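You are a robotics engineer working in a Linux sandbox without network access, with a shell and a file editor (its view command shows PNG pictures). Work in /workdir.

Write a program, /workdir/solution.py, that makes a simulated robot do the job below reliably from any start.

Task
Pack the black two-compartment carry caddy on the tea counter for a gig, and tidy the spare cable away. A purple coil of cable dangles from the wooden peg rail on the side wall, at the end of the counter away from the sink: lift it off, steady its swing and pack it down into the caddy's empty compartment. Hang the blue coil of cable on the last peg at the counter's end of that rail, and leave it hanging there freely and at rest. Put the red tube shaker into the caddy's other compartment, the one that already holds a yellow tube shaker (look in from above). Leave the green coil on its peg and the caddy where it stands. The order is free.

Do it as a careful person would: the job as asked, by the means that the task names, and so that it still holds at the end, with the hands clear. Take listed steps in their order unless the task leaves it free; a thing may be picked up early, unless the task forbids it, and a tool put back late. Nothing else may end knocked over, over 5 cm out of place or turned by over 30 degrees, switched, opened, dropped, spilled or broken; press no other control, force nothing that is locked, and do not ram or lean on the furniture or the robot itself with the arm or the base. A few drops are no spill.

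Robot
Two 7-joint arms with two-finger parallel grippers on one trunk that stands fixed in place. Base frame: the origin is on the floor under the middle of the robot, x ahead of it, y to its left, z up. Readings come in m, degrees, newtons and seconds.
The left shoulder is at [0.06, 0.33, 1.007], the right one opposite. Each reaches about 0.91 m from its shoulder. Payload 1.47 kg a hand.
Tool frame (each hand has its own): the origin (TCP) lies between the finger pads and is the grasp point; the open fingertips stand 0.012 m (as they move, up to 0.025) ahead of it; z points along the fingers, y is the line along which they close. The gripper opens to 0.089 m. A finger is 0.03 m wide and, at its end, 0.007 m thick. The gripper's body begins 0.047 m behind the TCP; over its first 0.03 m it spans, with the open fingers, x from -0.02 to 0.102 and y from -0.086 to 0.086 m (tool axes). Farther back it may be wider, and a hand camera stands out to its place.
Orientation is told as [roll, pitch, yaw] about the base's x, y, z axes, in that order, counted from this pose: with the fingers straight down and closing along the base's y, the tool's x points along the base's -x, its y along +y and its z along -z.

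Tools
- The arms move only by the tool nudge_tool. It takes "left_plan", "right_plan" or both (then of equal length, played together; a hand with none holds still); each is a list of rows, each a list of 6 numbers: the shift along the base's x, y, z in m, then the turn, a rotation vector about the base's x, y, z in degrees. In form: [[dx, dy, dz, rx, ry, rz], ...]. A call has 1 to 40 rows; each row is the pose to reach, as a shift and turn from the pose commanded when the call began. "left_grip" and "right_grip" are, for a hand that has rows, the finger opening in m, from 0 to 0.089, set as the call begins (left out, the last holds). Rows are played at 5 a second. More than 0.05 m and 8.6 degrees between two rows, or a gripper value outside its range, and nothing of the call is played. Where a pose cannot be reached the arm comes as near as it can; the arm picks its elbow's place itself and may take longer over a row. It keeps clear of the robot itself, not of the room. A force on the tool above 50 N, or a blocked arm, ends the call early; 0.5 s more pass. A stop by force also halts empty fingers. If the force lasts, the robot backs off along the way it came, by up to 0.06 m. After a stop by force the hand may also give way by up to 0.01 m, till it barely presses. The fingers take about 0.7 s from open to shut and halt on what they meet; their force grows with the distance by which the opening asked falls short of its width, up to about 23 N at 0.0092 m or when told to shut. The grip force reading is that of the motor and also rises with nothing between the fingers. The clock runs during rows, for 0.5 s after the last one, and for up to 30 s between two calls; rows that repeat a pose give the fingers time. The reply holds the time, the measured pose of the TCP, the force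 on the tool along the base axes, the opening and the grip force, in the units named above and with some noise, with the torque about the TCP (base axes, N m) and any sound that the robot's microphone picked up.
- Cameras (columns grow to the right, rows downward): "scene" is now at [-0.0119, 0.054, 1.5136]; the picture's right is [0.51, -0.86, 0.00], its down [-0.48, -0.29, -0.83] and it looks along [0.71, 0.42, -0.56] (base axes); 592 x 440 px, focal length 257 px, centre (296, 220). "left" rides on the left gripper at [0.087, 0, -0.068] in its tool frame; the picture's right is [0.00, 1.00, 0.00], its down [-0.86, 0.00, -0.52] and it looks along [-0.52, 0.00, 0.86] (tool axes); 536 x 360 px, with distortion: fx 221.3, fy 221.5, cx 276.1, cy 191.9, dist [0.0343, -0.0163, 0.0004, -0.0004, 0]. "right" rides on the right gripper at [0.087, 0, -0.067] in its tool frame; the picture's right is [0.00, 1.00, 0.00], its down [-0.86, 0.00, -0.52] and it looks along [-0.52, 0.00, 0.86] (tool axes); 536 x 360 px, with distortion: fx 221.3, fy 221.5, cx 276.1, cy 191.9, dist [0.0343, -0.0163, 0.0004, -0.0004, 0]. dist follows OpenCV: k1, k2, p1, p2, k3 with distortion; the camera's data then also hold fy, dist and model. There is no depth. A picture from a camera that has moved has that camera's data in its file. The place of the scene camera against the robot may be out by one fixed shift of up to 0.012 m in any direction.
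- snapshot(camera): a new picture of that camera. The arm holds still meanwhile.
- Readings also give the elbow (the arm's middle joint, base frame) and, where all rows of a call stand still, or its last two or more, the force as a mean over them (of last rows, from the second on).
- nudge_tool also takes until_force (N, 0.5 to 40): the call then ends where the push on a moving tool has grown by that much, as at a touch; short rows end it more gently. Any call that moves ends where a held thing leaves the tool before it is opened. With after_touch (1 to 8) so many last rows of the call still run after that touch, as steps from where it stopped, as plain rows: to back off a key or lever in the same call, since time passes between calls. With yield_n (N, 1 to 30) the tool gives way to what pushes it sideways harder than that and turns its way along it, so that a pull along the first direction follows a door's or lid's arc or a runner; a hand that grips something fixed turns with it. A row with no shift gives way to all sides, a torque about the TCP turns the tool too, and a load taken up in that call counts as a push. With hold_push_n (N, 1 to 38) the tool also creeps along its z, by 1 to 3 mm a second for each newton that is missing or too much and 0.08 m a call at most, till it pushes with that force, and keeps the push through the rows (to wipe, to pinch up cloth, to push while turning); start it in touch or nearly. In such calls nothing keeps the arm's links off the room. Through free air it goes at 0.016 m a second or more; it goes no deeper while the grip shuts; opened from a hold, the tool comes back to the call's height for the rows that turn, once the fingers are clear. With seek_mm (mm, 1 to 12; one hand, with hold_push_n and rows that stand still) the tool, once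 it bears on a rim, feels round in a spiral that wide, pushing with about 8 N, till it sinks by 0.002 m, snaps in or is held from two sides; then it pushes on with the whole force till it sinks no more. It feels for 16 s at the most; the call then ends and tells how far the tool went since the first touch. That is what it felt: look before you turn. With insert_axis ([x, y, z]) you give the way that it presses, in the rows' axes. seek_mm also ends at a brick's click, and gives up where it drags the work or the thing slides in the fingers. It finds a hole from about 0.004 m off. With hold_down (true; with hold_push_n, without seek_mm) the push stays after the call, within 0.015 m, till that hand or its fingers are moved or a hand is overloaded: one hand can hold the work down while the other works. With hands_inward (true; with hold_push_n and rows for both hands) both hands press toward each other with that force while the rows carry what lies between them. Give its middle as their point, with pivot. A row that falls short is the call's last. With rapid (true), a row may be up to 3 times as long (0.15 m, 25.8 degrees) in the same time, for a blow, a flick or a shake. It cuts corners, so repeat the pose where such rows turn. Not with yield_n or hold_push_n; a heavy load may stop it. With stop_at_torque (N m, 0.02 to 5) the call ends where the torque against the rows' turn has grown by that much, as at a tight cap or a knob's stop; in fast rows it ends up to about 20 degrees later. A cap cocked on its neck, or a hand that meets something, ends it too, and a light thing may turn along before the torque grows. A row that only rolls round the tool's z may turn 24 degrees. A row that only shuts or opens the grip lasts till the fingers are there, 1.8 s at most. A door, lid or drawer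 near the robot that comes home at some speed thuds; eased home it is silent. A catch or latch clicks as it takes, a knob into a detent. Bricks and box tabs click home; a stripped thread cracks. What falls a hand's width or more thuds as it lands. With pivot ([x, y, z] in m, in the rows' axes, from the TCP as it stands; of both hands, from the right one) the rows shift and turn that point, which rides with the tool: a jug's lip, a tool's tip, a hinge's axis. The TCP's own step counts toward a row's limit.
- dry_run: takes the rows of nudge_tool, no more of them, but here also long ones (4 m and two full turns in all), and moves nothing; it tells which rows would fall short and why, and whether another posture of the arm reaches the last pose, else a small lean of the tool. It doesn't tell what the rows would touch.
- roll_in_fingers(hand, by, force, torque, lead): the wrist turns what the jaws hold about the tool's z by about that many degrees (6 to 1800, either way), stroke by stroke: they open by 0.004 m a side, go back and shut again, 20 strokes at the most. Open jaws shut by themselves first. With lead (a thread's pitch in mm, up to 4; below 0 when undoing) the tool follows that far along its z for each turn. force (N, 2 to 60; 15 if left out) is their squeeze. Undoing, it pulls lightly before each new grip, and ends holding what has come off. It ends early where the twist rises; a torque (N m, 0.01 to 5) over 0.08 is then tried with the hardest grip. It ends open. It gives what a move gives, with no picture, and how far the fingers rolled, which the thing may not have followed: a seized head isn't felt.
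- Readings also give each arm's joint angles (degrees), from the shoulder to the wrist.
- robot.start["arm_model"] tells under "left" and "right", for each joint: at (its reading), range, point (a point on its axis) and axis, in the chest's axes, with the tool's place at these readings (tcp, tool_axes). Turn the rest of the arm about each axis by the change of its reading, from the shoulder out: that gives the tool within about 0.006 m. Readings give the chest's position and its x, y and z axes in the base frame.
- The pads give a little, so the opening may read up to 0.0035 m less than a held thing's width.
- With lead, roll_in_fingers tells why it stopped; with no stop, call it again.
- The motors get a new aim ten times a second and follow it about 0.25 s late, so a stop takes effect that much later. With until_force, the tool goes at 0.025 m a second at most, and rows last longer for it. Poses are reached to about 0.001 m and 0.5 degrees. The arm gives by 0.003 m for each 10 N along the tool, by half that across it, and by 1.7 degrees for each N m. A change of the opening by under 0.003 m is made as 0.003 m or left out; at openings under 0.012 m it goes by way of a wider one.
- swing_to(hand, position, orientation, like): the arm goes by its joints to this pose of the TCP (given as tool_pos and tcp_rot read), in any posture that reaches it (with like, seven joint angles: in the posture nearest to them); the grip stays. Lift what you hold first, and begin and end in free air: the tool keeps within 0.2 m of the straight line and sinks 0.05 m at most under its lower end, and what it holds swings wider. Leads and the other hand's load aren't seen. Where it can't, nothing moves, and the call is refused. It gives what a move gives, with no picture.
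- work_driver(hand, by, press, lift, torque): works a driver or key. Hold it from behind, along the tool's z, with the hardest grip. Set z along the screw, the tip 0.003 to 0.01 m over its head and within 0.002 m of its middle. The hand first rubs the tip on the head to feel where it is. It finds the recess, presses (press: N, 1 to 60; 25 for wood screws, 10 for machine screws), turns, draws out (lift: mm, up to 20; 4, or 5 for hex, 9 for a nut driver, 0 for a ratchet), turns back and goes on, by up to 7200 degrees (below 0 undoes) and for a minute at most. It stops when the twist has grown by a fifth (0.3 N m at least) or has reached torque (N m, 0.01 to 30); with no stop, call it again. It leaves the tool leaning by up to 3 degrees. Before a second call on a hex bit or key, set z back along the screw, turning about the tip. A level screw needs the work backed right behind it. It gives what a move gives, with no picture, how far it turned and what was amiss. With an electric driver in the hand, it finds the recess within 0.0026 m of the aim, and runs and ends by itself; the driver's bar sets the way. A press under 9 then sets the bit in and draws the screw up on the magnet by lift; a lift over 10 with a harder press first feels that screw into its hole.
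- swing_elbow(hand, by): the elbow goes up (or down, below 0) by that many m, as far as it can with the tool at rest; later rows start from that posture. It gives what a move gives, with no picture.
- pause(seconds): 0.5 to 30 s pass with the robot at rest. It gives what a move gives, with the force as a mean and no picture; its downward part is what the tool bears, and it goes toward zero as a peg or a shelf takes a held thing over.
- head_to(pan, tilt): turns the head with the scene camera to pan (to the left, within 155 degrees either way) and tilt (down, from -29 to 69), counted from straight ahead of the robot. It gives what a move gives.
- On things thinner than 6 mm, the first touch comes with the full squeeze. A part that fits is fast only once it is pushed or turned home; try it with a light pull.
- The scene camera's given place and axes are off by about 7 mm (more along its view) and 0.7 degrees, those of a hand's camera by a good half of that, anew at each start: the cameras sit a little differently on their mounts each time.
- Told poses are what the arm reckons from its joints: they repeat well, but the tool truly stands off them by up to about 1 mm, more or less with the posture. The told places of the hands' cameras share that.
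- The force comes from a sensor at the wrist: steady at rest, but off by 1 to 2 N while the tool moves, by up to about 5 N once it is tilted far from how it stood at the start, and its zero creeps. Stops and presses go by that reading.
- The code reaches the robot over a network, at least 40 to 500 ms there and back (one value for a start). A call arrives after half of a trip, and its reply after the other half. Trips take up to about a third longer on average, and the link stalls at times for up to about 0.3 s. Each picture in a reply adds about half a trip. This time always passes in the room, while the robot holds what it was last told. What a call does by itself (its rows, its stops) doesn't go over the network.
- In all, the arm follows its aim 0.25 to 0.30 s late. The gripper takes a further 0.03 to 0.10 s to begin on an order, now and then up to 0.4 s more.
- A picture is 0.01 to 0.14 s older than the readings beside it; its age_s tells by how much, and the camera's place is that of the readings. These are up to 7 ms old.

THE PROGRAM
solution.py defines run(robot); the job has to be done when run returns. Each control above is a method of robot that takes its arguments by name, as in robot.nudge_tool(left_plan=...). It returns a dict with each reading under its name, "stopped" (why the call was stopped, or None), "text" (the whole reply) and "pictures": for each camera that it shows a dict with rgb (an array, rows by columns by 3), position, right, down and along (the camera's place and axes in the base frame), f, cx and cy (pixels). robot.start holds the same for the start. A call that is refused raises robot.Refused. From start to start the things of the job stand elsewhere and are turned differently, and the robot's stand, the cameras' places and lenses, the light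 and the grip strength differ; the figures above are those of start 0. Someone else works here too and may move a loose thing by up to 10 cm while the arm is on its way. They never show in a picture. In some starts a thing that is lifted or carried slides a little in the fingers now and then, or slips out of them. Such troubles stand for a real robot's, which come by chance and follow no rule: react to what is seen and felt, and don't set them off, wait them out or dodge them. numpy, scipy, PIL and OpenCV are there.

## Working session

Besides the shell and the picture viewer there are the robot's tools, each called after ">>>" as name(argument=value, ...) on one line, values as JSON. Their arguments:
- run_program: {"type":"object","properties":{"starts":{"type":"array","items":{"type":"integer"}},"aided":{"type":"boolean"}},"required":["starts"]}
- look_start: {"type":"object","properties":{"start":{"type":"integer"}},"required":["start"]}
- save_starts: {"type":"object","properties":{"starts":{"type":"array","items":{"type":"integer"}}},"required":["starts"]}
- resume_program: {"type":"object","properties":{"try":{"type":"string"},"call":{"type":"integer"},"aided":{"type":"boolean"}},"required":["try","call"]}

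Start 0 reads:
t: 0.0
left_tool_pos: [0.327, 0.3301, 1.2296]
left_tcp_rot: [0.0, 0.0, 0.0]
left_ft_force: [0.0, 0.0, 0.0]
left_torque: [0.0, 0.0, 0.0]
left_opening: 0.0888
left_grasp_force: 0.1
left_joint angles: [-51.9, -37.5, 25.6, 99.6, 16.8, 114.2, 156.0]
left_elbow: [-0.0089, 0.2051, 1.268]
right_tool_pos: [0.3268, -0.3298, 1.2292]
right_tcp_rot: [-0.1, 0.0, 0.0]
right_ft_force: [0.0, 0.0, 0.0]
right_torque: [0.0, 0.0, 0.0]
right_opening: 0.0888
right_grasp_force: 0.1
right_joint angles: [60.4, -40.2, -28.5, 99.2, -20.1, 116.1, -151.2]
right_elbow: [0.0061, -0.4761, 1.2611]
chest position: [-0.0, 0.0001, 1.007]
chest axes: [[1.0, 0.0, 0.0], [0.0, 1.0, 0.0], [0.0, 0.0, 1.0]]
head pan, tilt: [30.9, 34.3]
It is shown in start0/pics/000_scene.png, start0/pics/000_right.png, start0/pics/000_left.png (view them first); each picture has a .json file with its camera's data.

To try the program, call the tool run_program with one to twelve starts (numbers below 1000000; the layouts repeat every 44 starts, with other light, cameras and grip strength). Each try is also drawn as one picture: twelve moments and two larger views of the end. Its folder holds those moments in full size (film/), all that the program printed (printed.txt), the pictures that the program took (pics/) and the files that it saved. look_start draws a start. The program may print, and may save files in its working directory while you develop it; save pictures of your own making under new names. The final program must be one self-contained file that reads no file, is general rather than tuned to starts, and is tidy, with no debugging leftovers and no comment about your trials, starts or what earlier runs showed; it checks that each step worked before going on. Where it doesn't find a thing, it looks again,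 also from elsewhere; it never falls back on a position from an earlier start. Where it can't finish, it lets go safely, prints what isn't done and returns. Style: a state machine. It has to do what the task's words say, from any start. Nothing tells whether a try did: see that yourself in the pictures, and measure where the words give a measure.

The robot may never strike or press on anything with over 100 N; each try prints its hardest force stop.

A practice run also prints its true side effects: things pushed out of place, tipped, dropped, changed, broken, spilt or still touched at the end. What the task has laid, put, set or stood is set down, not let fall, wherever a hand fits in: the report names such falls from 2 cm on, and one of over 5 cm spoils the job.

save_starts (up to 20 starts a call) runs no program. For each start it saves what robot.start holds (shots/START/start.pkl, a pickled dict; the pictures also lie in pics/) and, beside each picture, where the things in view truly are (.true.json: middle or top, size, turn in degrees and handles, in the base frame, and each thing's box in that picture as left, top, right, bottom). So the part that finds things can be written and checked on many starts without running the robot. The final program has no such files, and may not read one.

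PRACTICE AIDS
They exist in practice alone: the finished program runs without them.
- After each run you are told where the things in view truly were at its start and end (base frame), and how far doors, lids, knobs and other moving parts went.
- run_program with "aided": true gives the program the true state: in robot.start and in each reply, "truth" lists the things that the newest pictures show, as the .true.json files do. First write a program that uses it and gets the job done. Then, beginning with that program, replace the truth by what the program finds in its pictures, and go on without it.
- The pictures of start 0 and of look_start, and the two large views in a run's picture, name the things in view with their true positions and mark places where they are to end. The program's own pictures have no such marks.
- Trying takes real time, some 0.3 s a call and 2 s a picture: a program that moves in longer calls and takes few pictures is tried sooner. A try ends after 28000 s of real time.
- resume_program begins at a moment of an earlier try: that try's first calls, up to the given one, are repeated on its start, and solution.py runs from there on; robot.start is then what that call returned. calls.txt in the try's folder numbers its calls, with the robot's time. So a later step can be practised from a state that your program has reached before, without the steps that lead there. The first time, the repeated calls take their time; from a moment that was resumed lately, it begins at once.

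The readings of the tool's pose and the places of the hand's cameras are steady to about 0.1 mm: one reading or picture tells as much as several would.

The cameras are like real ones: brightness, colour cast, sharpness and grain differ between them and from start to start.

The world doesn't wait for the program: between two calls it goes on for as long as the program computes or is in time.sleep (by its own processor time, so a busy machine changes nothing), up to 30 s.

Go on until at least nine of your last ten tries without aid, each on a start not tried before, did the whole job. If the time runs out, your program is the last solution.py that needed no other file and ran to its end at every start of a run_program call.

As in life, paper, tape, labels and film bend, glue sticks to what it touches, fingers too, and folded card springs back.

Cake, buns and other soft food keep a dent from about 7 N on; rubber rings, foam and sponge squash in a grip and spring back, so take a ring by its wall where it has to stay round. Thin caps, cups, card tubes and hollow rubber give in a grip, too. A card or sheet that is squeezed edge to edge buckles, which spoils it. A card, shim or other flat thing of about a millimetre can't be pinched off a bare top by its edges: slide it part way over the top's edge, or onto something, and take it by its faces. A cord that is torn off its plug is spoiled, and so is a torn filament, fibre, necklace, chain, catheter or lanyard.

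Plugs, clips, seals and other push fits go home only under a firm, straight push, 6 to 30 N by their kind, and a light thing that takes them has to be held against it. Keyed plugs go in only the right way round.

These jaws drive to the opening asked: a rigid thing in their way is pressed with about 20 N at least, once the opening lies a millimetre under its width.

```bash
cd /workdir; ls -laR . | head -50; cat start0/pics/*.json; nproc; free -g; python3 -c "import cv2, numpy, scipy; print(cv2.__version__, numpy.__version__, scipy.__version__)"; pip list 2>/dev/null
```

```text
.:
total 16
drwxr-xr-x  4 agent agent 4096 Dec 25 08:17 .
drwxr-xr-x 22 root  root  4096 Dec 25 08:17 ..
drwxr-xr-x  2 agent agent 4096 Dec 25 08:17 pics
drwxr-xr-x  3 agent agent 4096 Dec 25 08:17 start0

./pics:
total 8
drwxr-xr-x 2 agent agent 4096 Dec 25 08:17 .
drwxr-xr-x 4 agent agent 4096 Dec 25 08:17 ..

./start0:
total 12
drwxr-xr-x 3 agent agent 4096 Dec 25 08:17 .
drwxr-xr-x 4 agent agent 4096 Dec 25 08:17 ..
drwxr-xr-x 2 agent agent 4096 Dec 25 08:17 pics

./start0/pics:
total 852
drwxr-xr-x 2 agent agent   4096 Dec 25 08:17 .
drwxr-xr-x 3 agent agent   4096 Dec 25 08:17 ..
-rw-r--r-- 1 agent agent    274 Jan  1  1970 000_left.json
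-rw-r--r-- 1 agent agent 228711 Jan  1  1970 000_left.png
-rw-r--r-- 1 agent agent    273 Jan  1  1970 000_right.json
-rw-r--r-- 1 agent agent 219866 Jan  1  1970 000_right.png
-rw-r--r-- 1 agent agent    198 Jan  1  1970 000_scene.json
-rw-r--r-- 1 agent agent 401393 Jan  1  1970 000_scene.png
{"position": [0.2404, 0.3308, 1.2973], "right": [-0.0007, 1.0, 0.0002], "down": [0.8558, 0.0006, 0.5172], "along": [0.5172, 0.0005, -0.8558], "f": 221.3, "cx": 276.1, "cy": 191.9, "fy": 221.5, "dist": [0.0343, -0.0163, 0.0004, -0.0004, 0], "model": "radial", "age_s": 0.103}{"position": [0.239, -0.3298, 1.297], "right": [-0.0001, 1.0, -0.0013], "down": [0.8563, 0.0007, 0.5165], "along": [0.5165, -0.001, -0.8563], "f": 221.3, "cx": 276.1, "cy": 191.9, "fy": 221.5, "dist": [0.0343, -0.0163, 0.0004, -0.0004, 0], "model": "radial", "age_s": 0.12}{"position": [-0.0119, 0.054, 1.5136], "right": [0.5141, -0.8577, 0.0], "down": [-0.4833, -0.2897, -0.8261], "along": [0.7086, 0.4247, -0.5635], "f": 256.6, "cx": 296.0, "cy": 220.0, "age_s": 0.095}2
               total        used        free      shared  buff/cache   available
Mem:               3           0           3           0           0           3
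Swap:              0           0           0
4.12.0 2.3.5 1.16.1
```

View /workdir/start0/pics/000_scene.png

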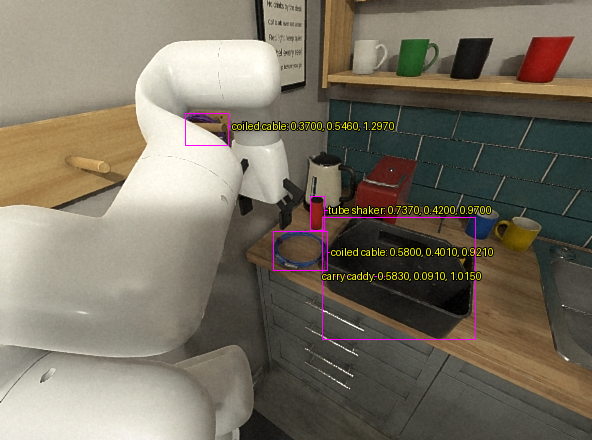

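View /workdir/start0/pics/000_left.png

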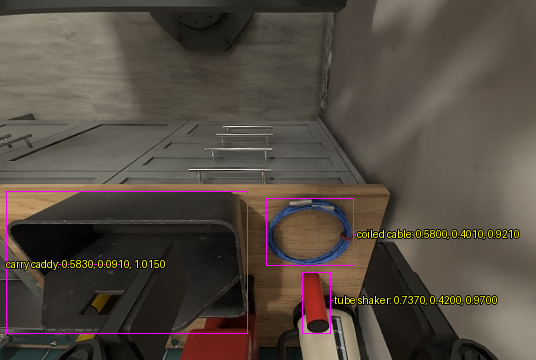

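View /workdir/start0/pics/000_right.png

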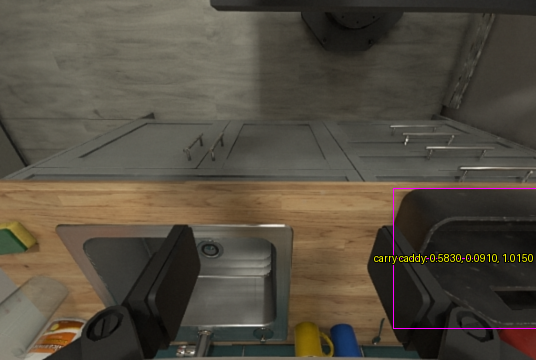

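>>> save_starts(starts=[0,1,2,3,4,5,6,7,8,9,10,11,12,13,14,15,16,17,18,19])

```text
shots/0: start.pkl, pics/000_scene.true.json, pics/000_right.true.json, pics/000_left.true.json
shots/1: start.pkl, pics/000_scene.true.json, pics/000_right.true.json, pics/000_left.true.json
shots/2: start.pkl, pics/000_scene.true.json, pics/000_right.true.json, pics/000_left.true.json
shots/3: start.pkl, pics/000_scene.true.json, pics/000_right.true.json, pics/000_left.true.json
shots/4: start.pkl, pics/000_scene.true.json, pics/000_right.true.json, pics/000_left.true.json
shots/5: start.pkl, pics/000_scene.true.json, pics/000_right.true.json, pics/000_left.true.json
shots/6: start.pkl, pics/000_scene.true.json, pics/000_right.true.json, pics/000_left.true.json
shots/7: start.pkl, pics/000_scene.true.json, pics/000_right.true.json, pics/000_left.true.json
shots/8: start.pkl, pics/000_scene.true.json, pics/000_right.true.json, pics/000_left.true.json
shots/9: start.pkl, pics/000_scene.true.json, pics/000_right.true.json, pics/000_left.true.json
shots/10: start.pkl, pics/000_scene.true.json, pics/000_right.true.json, pics/000_left.true.json
shots/11: start.pkl, pics/000_scene.true.json, pics/000_right.true.json, pics/000_left.true.json
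shots/12: start.pkl, pics/000_scene.true.json, pics/000_right.true.json, pics/000_left.true.json
shots/13: start.pkl, pics/000_scene.true.json, pics/000_right.true.json, pics/000_left.true.json
shots/14: start.pkl, pics/000_scene.true.json, pics/000_right.true.json, pics/000_left.true.json
shots/15: start.pkl, pics/000_scene.true.json, pics/000_right.true.json, pics/000_left.true.json
shots/16: start.pkl, pics/000_scene.true.json, pics/000_right.true.json, pics/000_left.true.json
shots/17: start.pkl, pics/000_scene.true.json, pics/000_right.true.json, pics/000_left.true.json
shots/18: start.pkl, pics/000_scene.true.json, pics/000_right.true.json, pics/000_left.true.json
shots/19: start.pkl, pics/000_scene.true.json, pics/000_right.true.json, pics/000_left.true.json
```

>>> look_start(start=1)

```text
t: 0.0
left_tool_pos: [0.4225, 0.2377, 1.2293]
left_tcp_rot: [0.1, 0.0, 0.0]
left_ft_force: [0.0, 0.0, 0.0]
left_torque: [0.0, 0.0, 0.0]
left_opening: 0.0888
left_grasp_force: 0.0
left_joint angles: [95.3, -27.7, -52.4, 83.9, -23.5, 112.2, -142.9]
left_elbow: [0.1111, 0.434, 1.281]
right_tool_pos: [0.327, -0.3301, 1.2299]
right_tcp_rot: [-0.1, 0.0, 0.0]
right_ft_force: [0.0, 0.0, 0.0]
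right_torque: [0.0, 0.0, 0.0]
right_opening: 0.0888
right_grasp_force: 0.0
right_joint angles: [65.2, -41.8, -29.8, 98.8, -22.0, 117.4, -148.4]
right_elbow: [0.0159, -0.488, 1.2559]
chest position: [0.0002, 0.0001, 1.007]
chest axes: [[1.0, 0.0, 0.0], [0.0, 1.0, 0.0], [0.0, 0.0, 1.0]]
head pan, tilt: [-16.3, 27.8]
pictures: runs/002_start1/pics/000_scene.png, runs/002_start1/pics/000_right.png, runs/002_start1/pics/000_left.png
```

>>> save_starts(starts=[20,21,22,23,24,25,26,27,28,29,30,31])

```text
shots/20: start.pkl, pics/000_scene.true.json, pics/000_right.true.json, pics/000_left.true.json
shots/21: start.pkl, pics/000_scene.true.json, pics/000_right.true.json, pics/000_left.true.json
shots/22: start.pkl, pics/000_scene.true.json, pics/000_right.true.json, pics/000_left.true.json
shots/23: start.pkl, pics/000_scene.true.json, pics/000_right.true.json, pics/000_left.true.json
shots/24: start.pkl, pics/000_scene.true.json, pics/000_right.true.json, pics/000_left.true.json
shots/25: start.pkl, pics/000_scene.true.json, pics/000_right.true.json, pics/000_left.true.json
shots/26: start.pkl, pics/000_scene.true.json, pics/000_right.true.json, pics/000_left.true.json
shots/27: start.pkl, pics/000_scene.true.json, pics/000_right.true.json, pics/000_left.true.json
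shots/28: start.pkl, pics/000_scene.true.json, pics/000_right.true.json, pics/000_left.true.json
shots/29: start.pkl, pics/000_scene.true.json, pics/000_right.true.json, pics/000_left.true.json
shots/30: start.pkl, pics/000_scene.true.json, pics/000_right.true.json, pics/000_left.true.json
shots/31: start.pkl, pics/000_scene.true.json, pics/000_right.true.json, pics/000_left.true.json
```

```bash
cd /workdir; ls shots/0 shots/0/pics; cat shots/0/pics/*.true.json; python3 -c "
import pickle
d=pickle.load(open('shots/0/start.pkl','rb'))
for k,v in d.items():
    if k!='pictures': print(k, v)
print({k:{a:b for a,b in v.items() if a!='rgb'} for k,v in d['pictures'].items()})
"
```

```text
shots/0:
pics
start.pkl

shots/0/pics:
000_left.json
000_left.png
000_left.true.json
000_right.json
000_right.png
000_right.true.json
000_scene.json
000_scene.png
000_scene.true.json
{"time_s": 0.0, "things": [{"name": "coiled cable", "centre": [0.37, 0.546, 1.297], "size": [0.205, 0.201, 0.032], "yaw": 0.0, "tilt": 89, "foot_top_z": [1.169, 1.425]}, {"name": "coiled cable", "centre": [0.58, 0.401, 0.921], "size": [0.205, 0.201, 0.032], "yaw": 180.0, "tilt": 0, "foot_top_z": [0.905, 0.938], "box": [266, 198, 353, 265]}, {"name": "right cable peg", "top": [0.37, 0.505, 1.374], "size": [0.02, 0.1], "yaw": 0.0}, {"name": "tube shaker", "centre": [0.737, 0.42, 0.97], "size": [0.048, 0.048, 0.12], "yaw": 24.0, "tilt": 0, "foot_top_z": [0.91, 1.03], "box": [302, 272, 330, 333]}, {"name": "carry caddy", "centre": [0.583, 0.091, 1.015], "size": [0.36, 0.26, 0.21], "yaw": 90.0, "tilt": 0, "foot_top_z": [0.91, 1.12], "handles": [[0.583, 0.091, 1.108]], "box": [6, 191, 247, 333]}]}{"time_s": 0.0, "things": [{"name": "coiled cable", "centre": [0.37, 0.546, 1.297], "size": [0.205, 0.201, 0.032], "yaw":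 0.0, "tilt": 89, "foot_top_z": [1.169, 1.425]}, {"name": "coiled cable", "centre": [0.58, 0.401, 0.921], "size": [0.205, 0.201, 0.032], "yaw": 180.0, "tilt": 0, "foot_top_z": [0.905, 0.938]}, {"name": "right cable peg", "top": [0.37, 0.505, 1.374], "size": [0.02, 0.1], "yaw": 0.0}, {"name": "tube shaker", "centre": [0.737, 0.42, 0.97], "size": [0.048, 0.048, 0.12], "yaw": 24.0, "tilt": 0, "foot_top_z": [0.91, 1.03]}, {"name": "carry caddy", "centre": [0.583, 0.091, 1.015], "size": [0.36, 0.26, 0.21], "yaw": 90.0, "tilt": 0, "foot_top_z": [0.91, 1.12], "handles": [[0.583, 0.091, 1.108]], "box": [393, 188, 572, 328]}]}{"time_s": 0.0, "things": [{"name": "coiled cable", "centre": [0.37, 0.546, 1.297], "size": [0.205, 0.201, 0.032], "yaw": 0.0, "tilt": 89, "foot_top_z": [1.169, 1.425], "box": [185, 113, 228, 145]}, {"name": "coiled cable", "centre": [0.58, 0.401, 0.921], "size": [0.205, 0.201, 0.032], "yaw": 180.0, "tilt": 0, "foot_top_z": [0.905, 0.938], "box": [273, 231, 327, 270]}, {"name": "right cable peg", "top": [0.37, 0.505, 1.374], "size": [0.02, 0.1], "yaw": 0.0}, {"name": "tube shaker", "centre": [0.737, 0.42, 0.97], "size": [0.048, 0.048, 0.12], "yaw": 24.0, "tilt": 0, "foot_top_z": [0.91, 1.03], "box": [310, 196, 324, 230]}, {"name": "carry caddy", "centre": [0.583, 0.091, 1.015], "size": [0.36, 0.26, 0.21], "yaw": 90.0, "tilt": 0, "foot_top_z": [0.91, 1.12], "handles": [[0.583, 0.091, 1.108]], "box": [322, 217, 475, 339]}]}stopped None
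text t: 0.0
left_tool_pos: [0.327, 0.3301, 1.2296]
left_tcp_rot: [0.0, 0.0, 0.0]
left_ft_force: [0.0, 0.0, 0.0]
left_torque: [0.0, 0.0, 0.0]
left_opening: 0.0888
left_grasp_force: 0.1
left_joint angles: [-51.9, -37.5, 25.6, 99.6, 16.8, 114.2, 156.0]
left_elbow: [-0.0089, 0.2051, 1.268]
right_tool_pos: [0.3268, -0.3298, 1.2292]
right_tcp_rot: [-0.1, 0.0, 0.0]
right_ft_force: [0.0, 0.0, 0.0]
right_torque: [0.0, 0.0, 0.0]
right_opening: 0.0888
right_grasp_force: 0.1
right_joint angles: [60.4, -40.2, -28.5, 99.2, -20.1, 116.1, -151.2]
right_elbow: [0.0061, -0.4761, 1.2611]
chest position: [-0.0, 0.0001, 1.007]
chest axes: [[1.0, 0.0, 0.0], [0.0, 1.0, 0.0], [0.0, 0.0, 1.0]]
head pan, tilt: [30.9, 34.3]
t 0.0
left_tool_pos [0.327, 0.3301, 1.2296]
left_tcp_rot [0.0, 0.0, 0.0]
left_ft_force [0.0, 0.0, 0.0]
left_torque [0.0, 0.0, 0.0]
left_opening 0.0888
left_grasp_force 0.1
left_joint angles [-51.9, -37.5, 25.6, 99.6, 16.8, 114.2, 156.0]
left_elbow [-0.0089, 0.2051, 1.268]
right_tool_pos [0.3268, -0.3298, 1.2292]
right_tcp_rot [-0.1, 0.0, 0.0]
right_ft_force [0.0, 0.0, 0.0]
right_torque [0.0, 0.0, 0.0]
right_opening 0.0888
right_grasp_force 0.1
right_joint angles [60.4, -40.2, -28.5, 99.2, -20.1, 116.1, -151.2]
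right_elbow [0.0061, -0.4761, 1.2611]
chest position [-0.0, 0.0001, 1.007]
chest axes [[1.0, 0.0, 0.0], [0.0, 1.0, 0.0], [0.0, 0.0, 1.0]]
head pan, tilt [30.9, 34.3]
arm_model {'left': {'at': [-51.93, -37.55, 25.63, 99.56, 16.83, 114.21, 156.01], 'range': [[-175.0, 175.0], [-116.0, 118.0], [-175.0, 175.0], [-3.0, 181.0], [-175.0, 175.0], [-95.0, 178.0], [-175.0, 175.0]], 'point': [[0.06, 0.33, 0.0], [0.06, 0.33, 0.0], [-0.0501, 0.1894, 0.2323], [-0.0091, 0.205, 0.2612], [0.2575, 0.2994, 0.4693], [0.2575, 0.2994, 0.4693], [0.327, 0.3303, 0.3723]], 'axis': [[0.0, 0.0, -1.0], [-0.7872, 0.6166, 0.0], [0.3758, 0.4798, -0.7928], [-0.4983, 0.826, 0.2636], [-0.8329, -0.3716, -0.4101], [-0.4073, 0.9133, -0.0004], [-0.0002, 0.0004, 1.0]], 'slides': [False, False, False, False, False, False, False], 'tcp': [0.327, 0.3302, 0.2225], 'tool_axes': [[-1.0, -0.0008, -0.0002], [-0.0008, 1.0, -0.0004], [0.0002, -0.0004, -1.0]]}, 'right': {'at': [60.4, -40.16, -28.47, 99.15, -20.08, 116.07, -151.2], 'range': [[-175.0, 175.0], [-116.0, 118.0], [-175.0, 175.0], [-3.0, 181.0], [-175.0, 175.0], [-95.0, 178.0], [-175.0, 175.0]], 'point': [[0.06, -0.33, 0.0], [0.06, -0.33, 0.0], [-0.0333, -0.4943, 0.2239], [0.0058, -0.476, 0.2537], [0.2604, -0.3662, 0.4692], [0.2604, -0.3662, 0.4692], [0.3269, -0.3297, 0.3721]], 'axis': [[0.0, 0.0, 1.0], [-0.8695, 0.494, 0.0], [-0.3186, -0.5607, 0.7643], [-0.5843, 0.751, 0.3075], [0.7875, 0.4334, 0.4381], [-0.4816, 0.8764, -0.0012], [-0.0007, -0.0018, -1.0]], 'slides': [False, False, False, False, False, False, False], 'tcp': [0.3268, -0.33, 0.2223], 'tool_axes': [[-1.0, 0.0001, 0.0007], [0.0001, 1.0, -0.0018], [-0.0007, -0.0018, -1.0]]}}
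{'scene': {'position': array([-0.0119,  0.054 ,  1.5136]), 'right': array([ 0.5141, -0.8577,  0.    ]), 'down': array([-0.4833, -0.2897, -0.8261]), 'along': array([ 0.7086,  0.4247, -0.5635]), 'f': 256.6, 'cx': 296.0, 'cy': 220.0, 'age_s': 0.095}, 'right': {'position': array([ 0.239 , -0.3298,  1.297 ]), 'right': array([-1.0e-04,  1.0e+00, -1.3e-03]), 'down': array([8.563e-01, 7.000e-04, 5.165e-01]), 'along': array([ 0.5165, -0.001 , -0.8563]), 'f': 221.3, 'cx': 276.1, 'cy': 191.9, 'fy': 221.5, 'dist': array([ 0.0343, -0.0163,  0.0004, -0.0004,  0.    ]), 'model': 'radial', 'age_s': 0.12}, 'left': {'position': array([0.2404, 0.3308, 1.2973]), 'right': array([-7.e-04,  1.e+00,  2.e-04]), 'down': array([8.558e-01, 6.000e-04, 5.172e-01]), 'along': array([ 5.172e-01,  5.000e-04, -8.558e-01]), 'f': 221.3, 'cx': 276.1, 'cy': 191.9, 'fy': 221.5, 'dist': array([ 0.0343, -0.0163,  0.0004, -0.0004,  0.    ]), 'model': 'radial', 'age_s': 0.103}}
```

View /workdir/runs/002_start1/pics/000_scene.png

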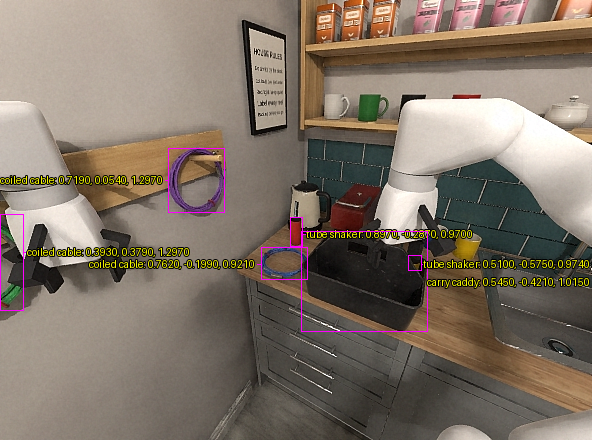

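```bash
cd /workdir; cat > tab.py <<'E'
import pickle, json, numpy as np
for s in range(32):
    d=pickle.load(open(f'shots/{s}/start.pkl','rb'))
    t=json.load(open(f'shots/{s}/pics/000_scene.true.json'))['things']
    print('==',s,'head',d['head pan, tilt'],'L',d['left_tool_pos'],d['left_tcp_rot'],'R',d['right_tool_pos'],d['right_tcp_rot'], 'chest', d['chest position'], 'f',d['pictures']['scene']['f'],d['pictures']['left']['f'])
    for x in t:
        print('    ',x['name'],x.get('centre',x.get('top')),x['size'],x['yaw'],x.get('tilt'))
E
python3 tab.py
```

```text
== 0 head [30.9, 34.3] L [0.327, 0.3301, 1.2296] [0.0, 0.0, 0.0] R [0.3268, -0.3298, 1.2292] [-0.1, 0.0, 0.0] chest [-0.0, 0.0001, 1.007] f 256.6 221.3
     coiled cable [0.37, 0.546, 1.297] [0.205, 0.201, 0.032] 0.0 89
     coiled cable [0.58, 0.401, 0.921] [0.205, 0.201, 0.032] 180.0 0
     right cable peg [0.37, 0.505, 1.374] [0.02, 0.1] 0.0 None
     tube shaker [0.737, 0.42, 0.97] [0.048, 0.048, 0.12] 24.0 0
     carry caddy [0.583, 0.091, 1.015] [0.36, 0.26, 0.21] 90.0 0
== 1 head [-16.3, 27.8] L [0.4225, 0.2377, 1.2293] [0.1, 0.0, 0.0] R [0.327, -0.3301, 1.2299] [-0.1, 0.0, 0.0] chest [0.0002, 0.0001, 1.007] f 240.9 221.3
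     coiled cable [0.719, 0.054, 1.297] [0.205, 0.201, 0.032] -45.0 89
     coiled cable [0.762, -0.199, 0.921] [0.205, 0.201, 0.032] 135.0 0
     right cable peg [0.689, 0.025, 1.374] [0.02, 0.1] -45.0 None
     tube shaker [0.897, -0.287, 0.97] [0.048, 0.048, 0.12] -78.0 0
     coiled cable [0.393, 0.379, 1.297] [0.205, 0.201, 0.032] -45.0 89
     carry caddy [0.545, -0.421, 1.015] [0.36, 0.26, 0.21] 45.0 0
     tube shaker [0.51, -0.575, 0.974] [0.048, 0.048, 0.12] -45.0 0
== 2 head [27.0, 30.1] L [0.3268, 0.3302, 1.2296] [0.0, 0.0, 0.0] R [0.327, -0.3299, 1.2297] [0.0, 0.0, 0.0] chest [0.0, -0.0001, 1.0069] f 264.0 221.3
     coiled cable [0.37, 0.496, 1.297] [0.205, 0.201, 0.032] 0.0 89
     coiled cable [0.58, 0.279, 0.921] [0.205, 0.201, 0.032] 180.0 0
     right cable peg [0.37, 0.455, 1.374] [0.02, 0.1] 0.0 None
     tube shaker [0.725, 0.325, 0.97] [0.048, 0.048, 0.12] -7.0 0
== 3 head [-14.7, 27.3] L [0.4225, 0.2376, 1.229] [0.0, 0.0, 0.0] R [0.3274, -0.3296, 1.2297] [0.1, -0.1, 0.2] chest [0.0001, -0.0001, 1.0069] f 276.6 221.3
     coiled cable [0.719, 0.054, 1.297] [0.205, 0.201, 0.032] -45.0 89
     caddy [0.435, -0.448, 0.914] [0.316, 0.099] 45.0 None
     coiled cable [0.674, -0.26, 0.921] [0.205, 0.201, 0.032] -50.0 0
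     right cable peg [0.689, 0.025, 1.374] [0.02, 0.1] -45.0 None
     tube shaker [0.768, -0.413, 0.97] [0.048, 0.048, 0.12] -50.0 0
     coiled cable [0.393, 0.379, 1.297] [0.205, 0.201, 0.032] -45.0 89
     carry caddy [0.477, -0.489, 1.015] [0.36, 0.26, 0.21] 45.0 0
     tube shaker [0.441, -0.644, 0.974] [0.048, 0.048, 0.12] -45.0 0Traceback (most recent call last):
  File "/workdir/tab.py", line 7, in <module>
    print('    ',x['name'],x.get('centre',x.get('top')),x['size'],x['yaw'],x.get('tilt'))
                                                        ~^^^^^^^^
KeyError: 'size'
```

```bash
cd /workdir; cat > mont.py <<'E'
import sys, numpy as np, cv2
def montage(ims, cols, scale=1.0):
    h=max(i.shape[0] for i in ims); w=max(i.shape[1] for i in ims)
    rows=(len(ims)+cols-1)//cols
    M=np.zeros((rows*h,cols*w,3),np.uint8)
    for k,i in enumerate(ims):
        M[k//cols*h:k//cols*h+i.shape[0],k%cols*w:k%cols*w+i.shape[1]]=i
    if scale!=1: M=cv2.resize(M,None,fx=scale,fy=scale,interpolation=cv2.INTER_AREA if scale<1 else cv2.INTER_CUBIC)
    return M
if __name__=='__main__':
    out=sys.argv[1]; cols=int(sys.argv[2]); sc=float(sys.argv[3])
    ims=[]
    for f in sys.argv[4:]:
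        i=cv2.imread(f); cv2.putText(i,f[-34:],(3,14),0,0.45,(0,255,255),1); ims.append(i)
    cv2.imwrite(out,montage(ims,cols,sc))
E
python3 mont.py /tmp/m.png 4 0.8 $(for s in 2 3 4 5 6 7 8 9 10 11 12 13; do echo shots/$s/pics/000_scene.png; done)
```

```text
(no output)
```

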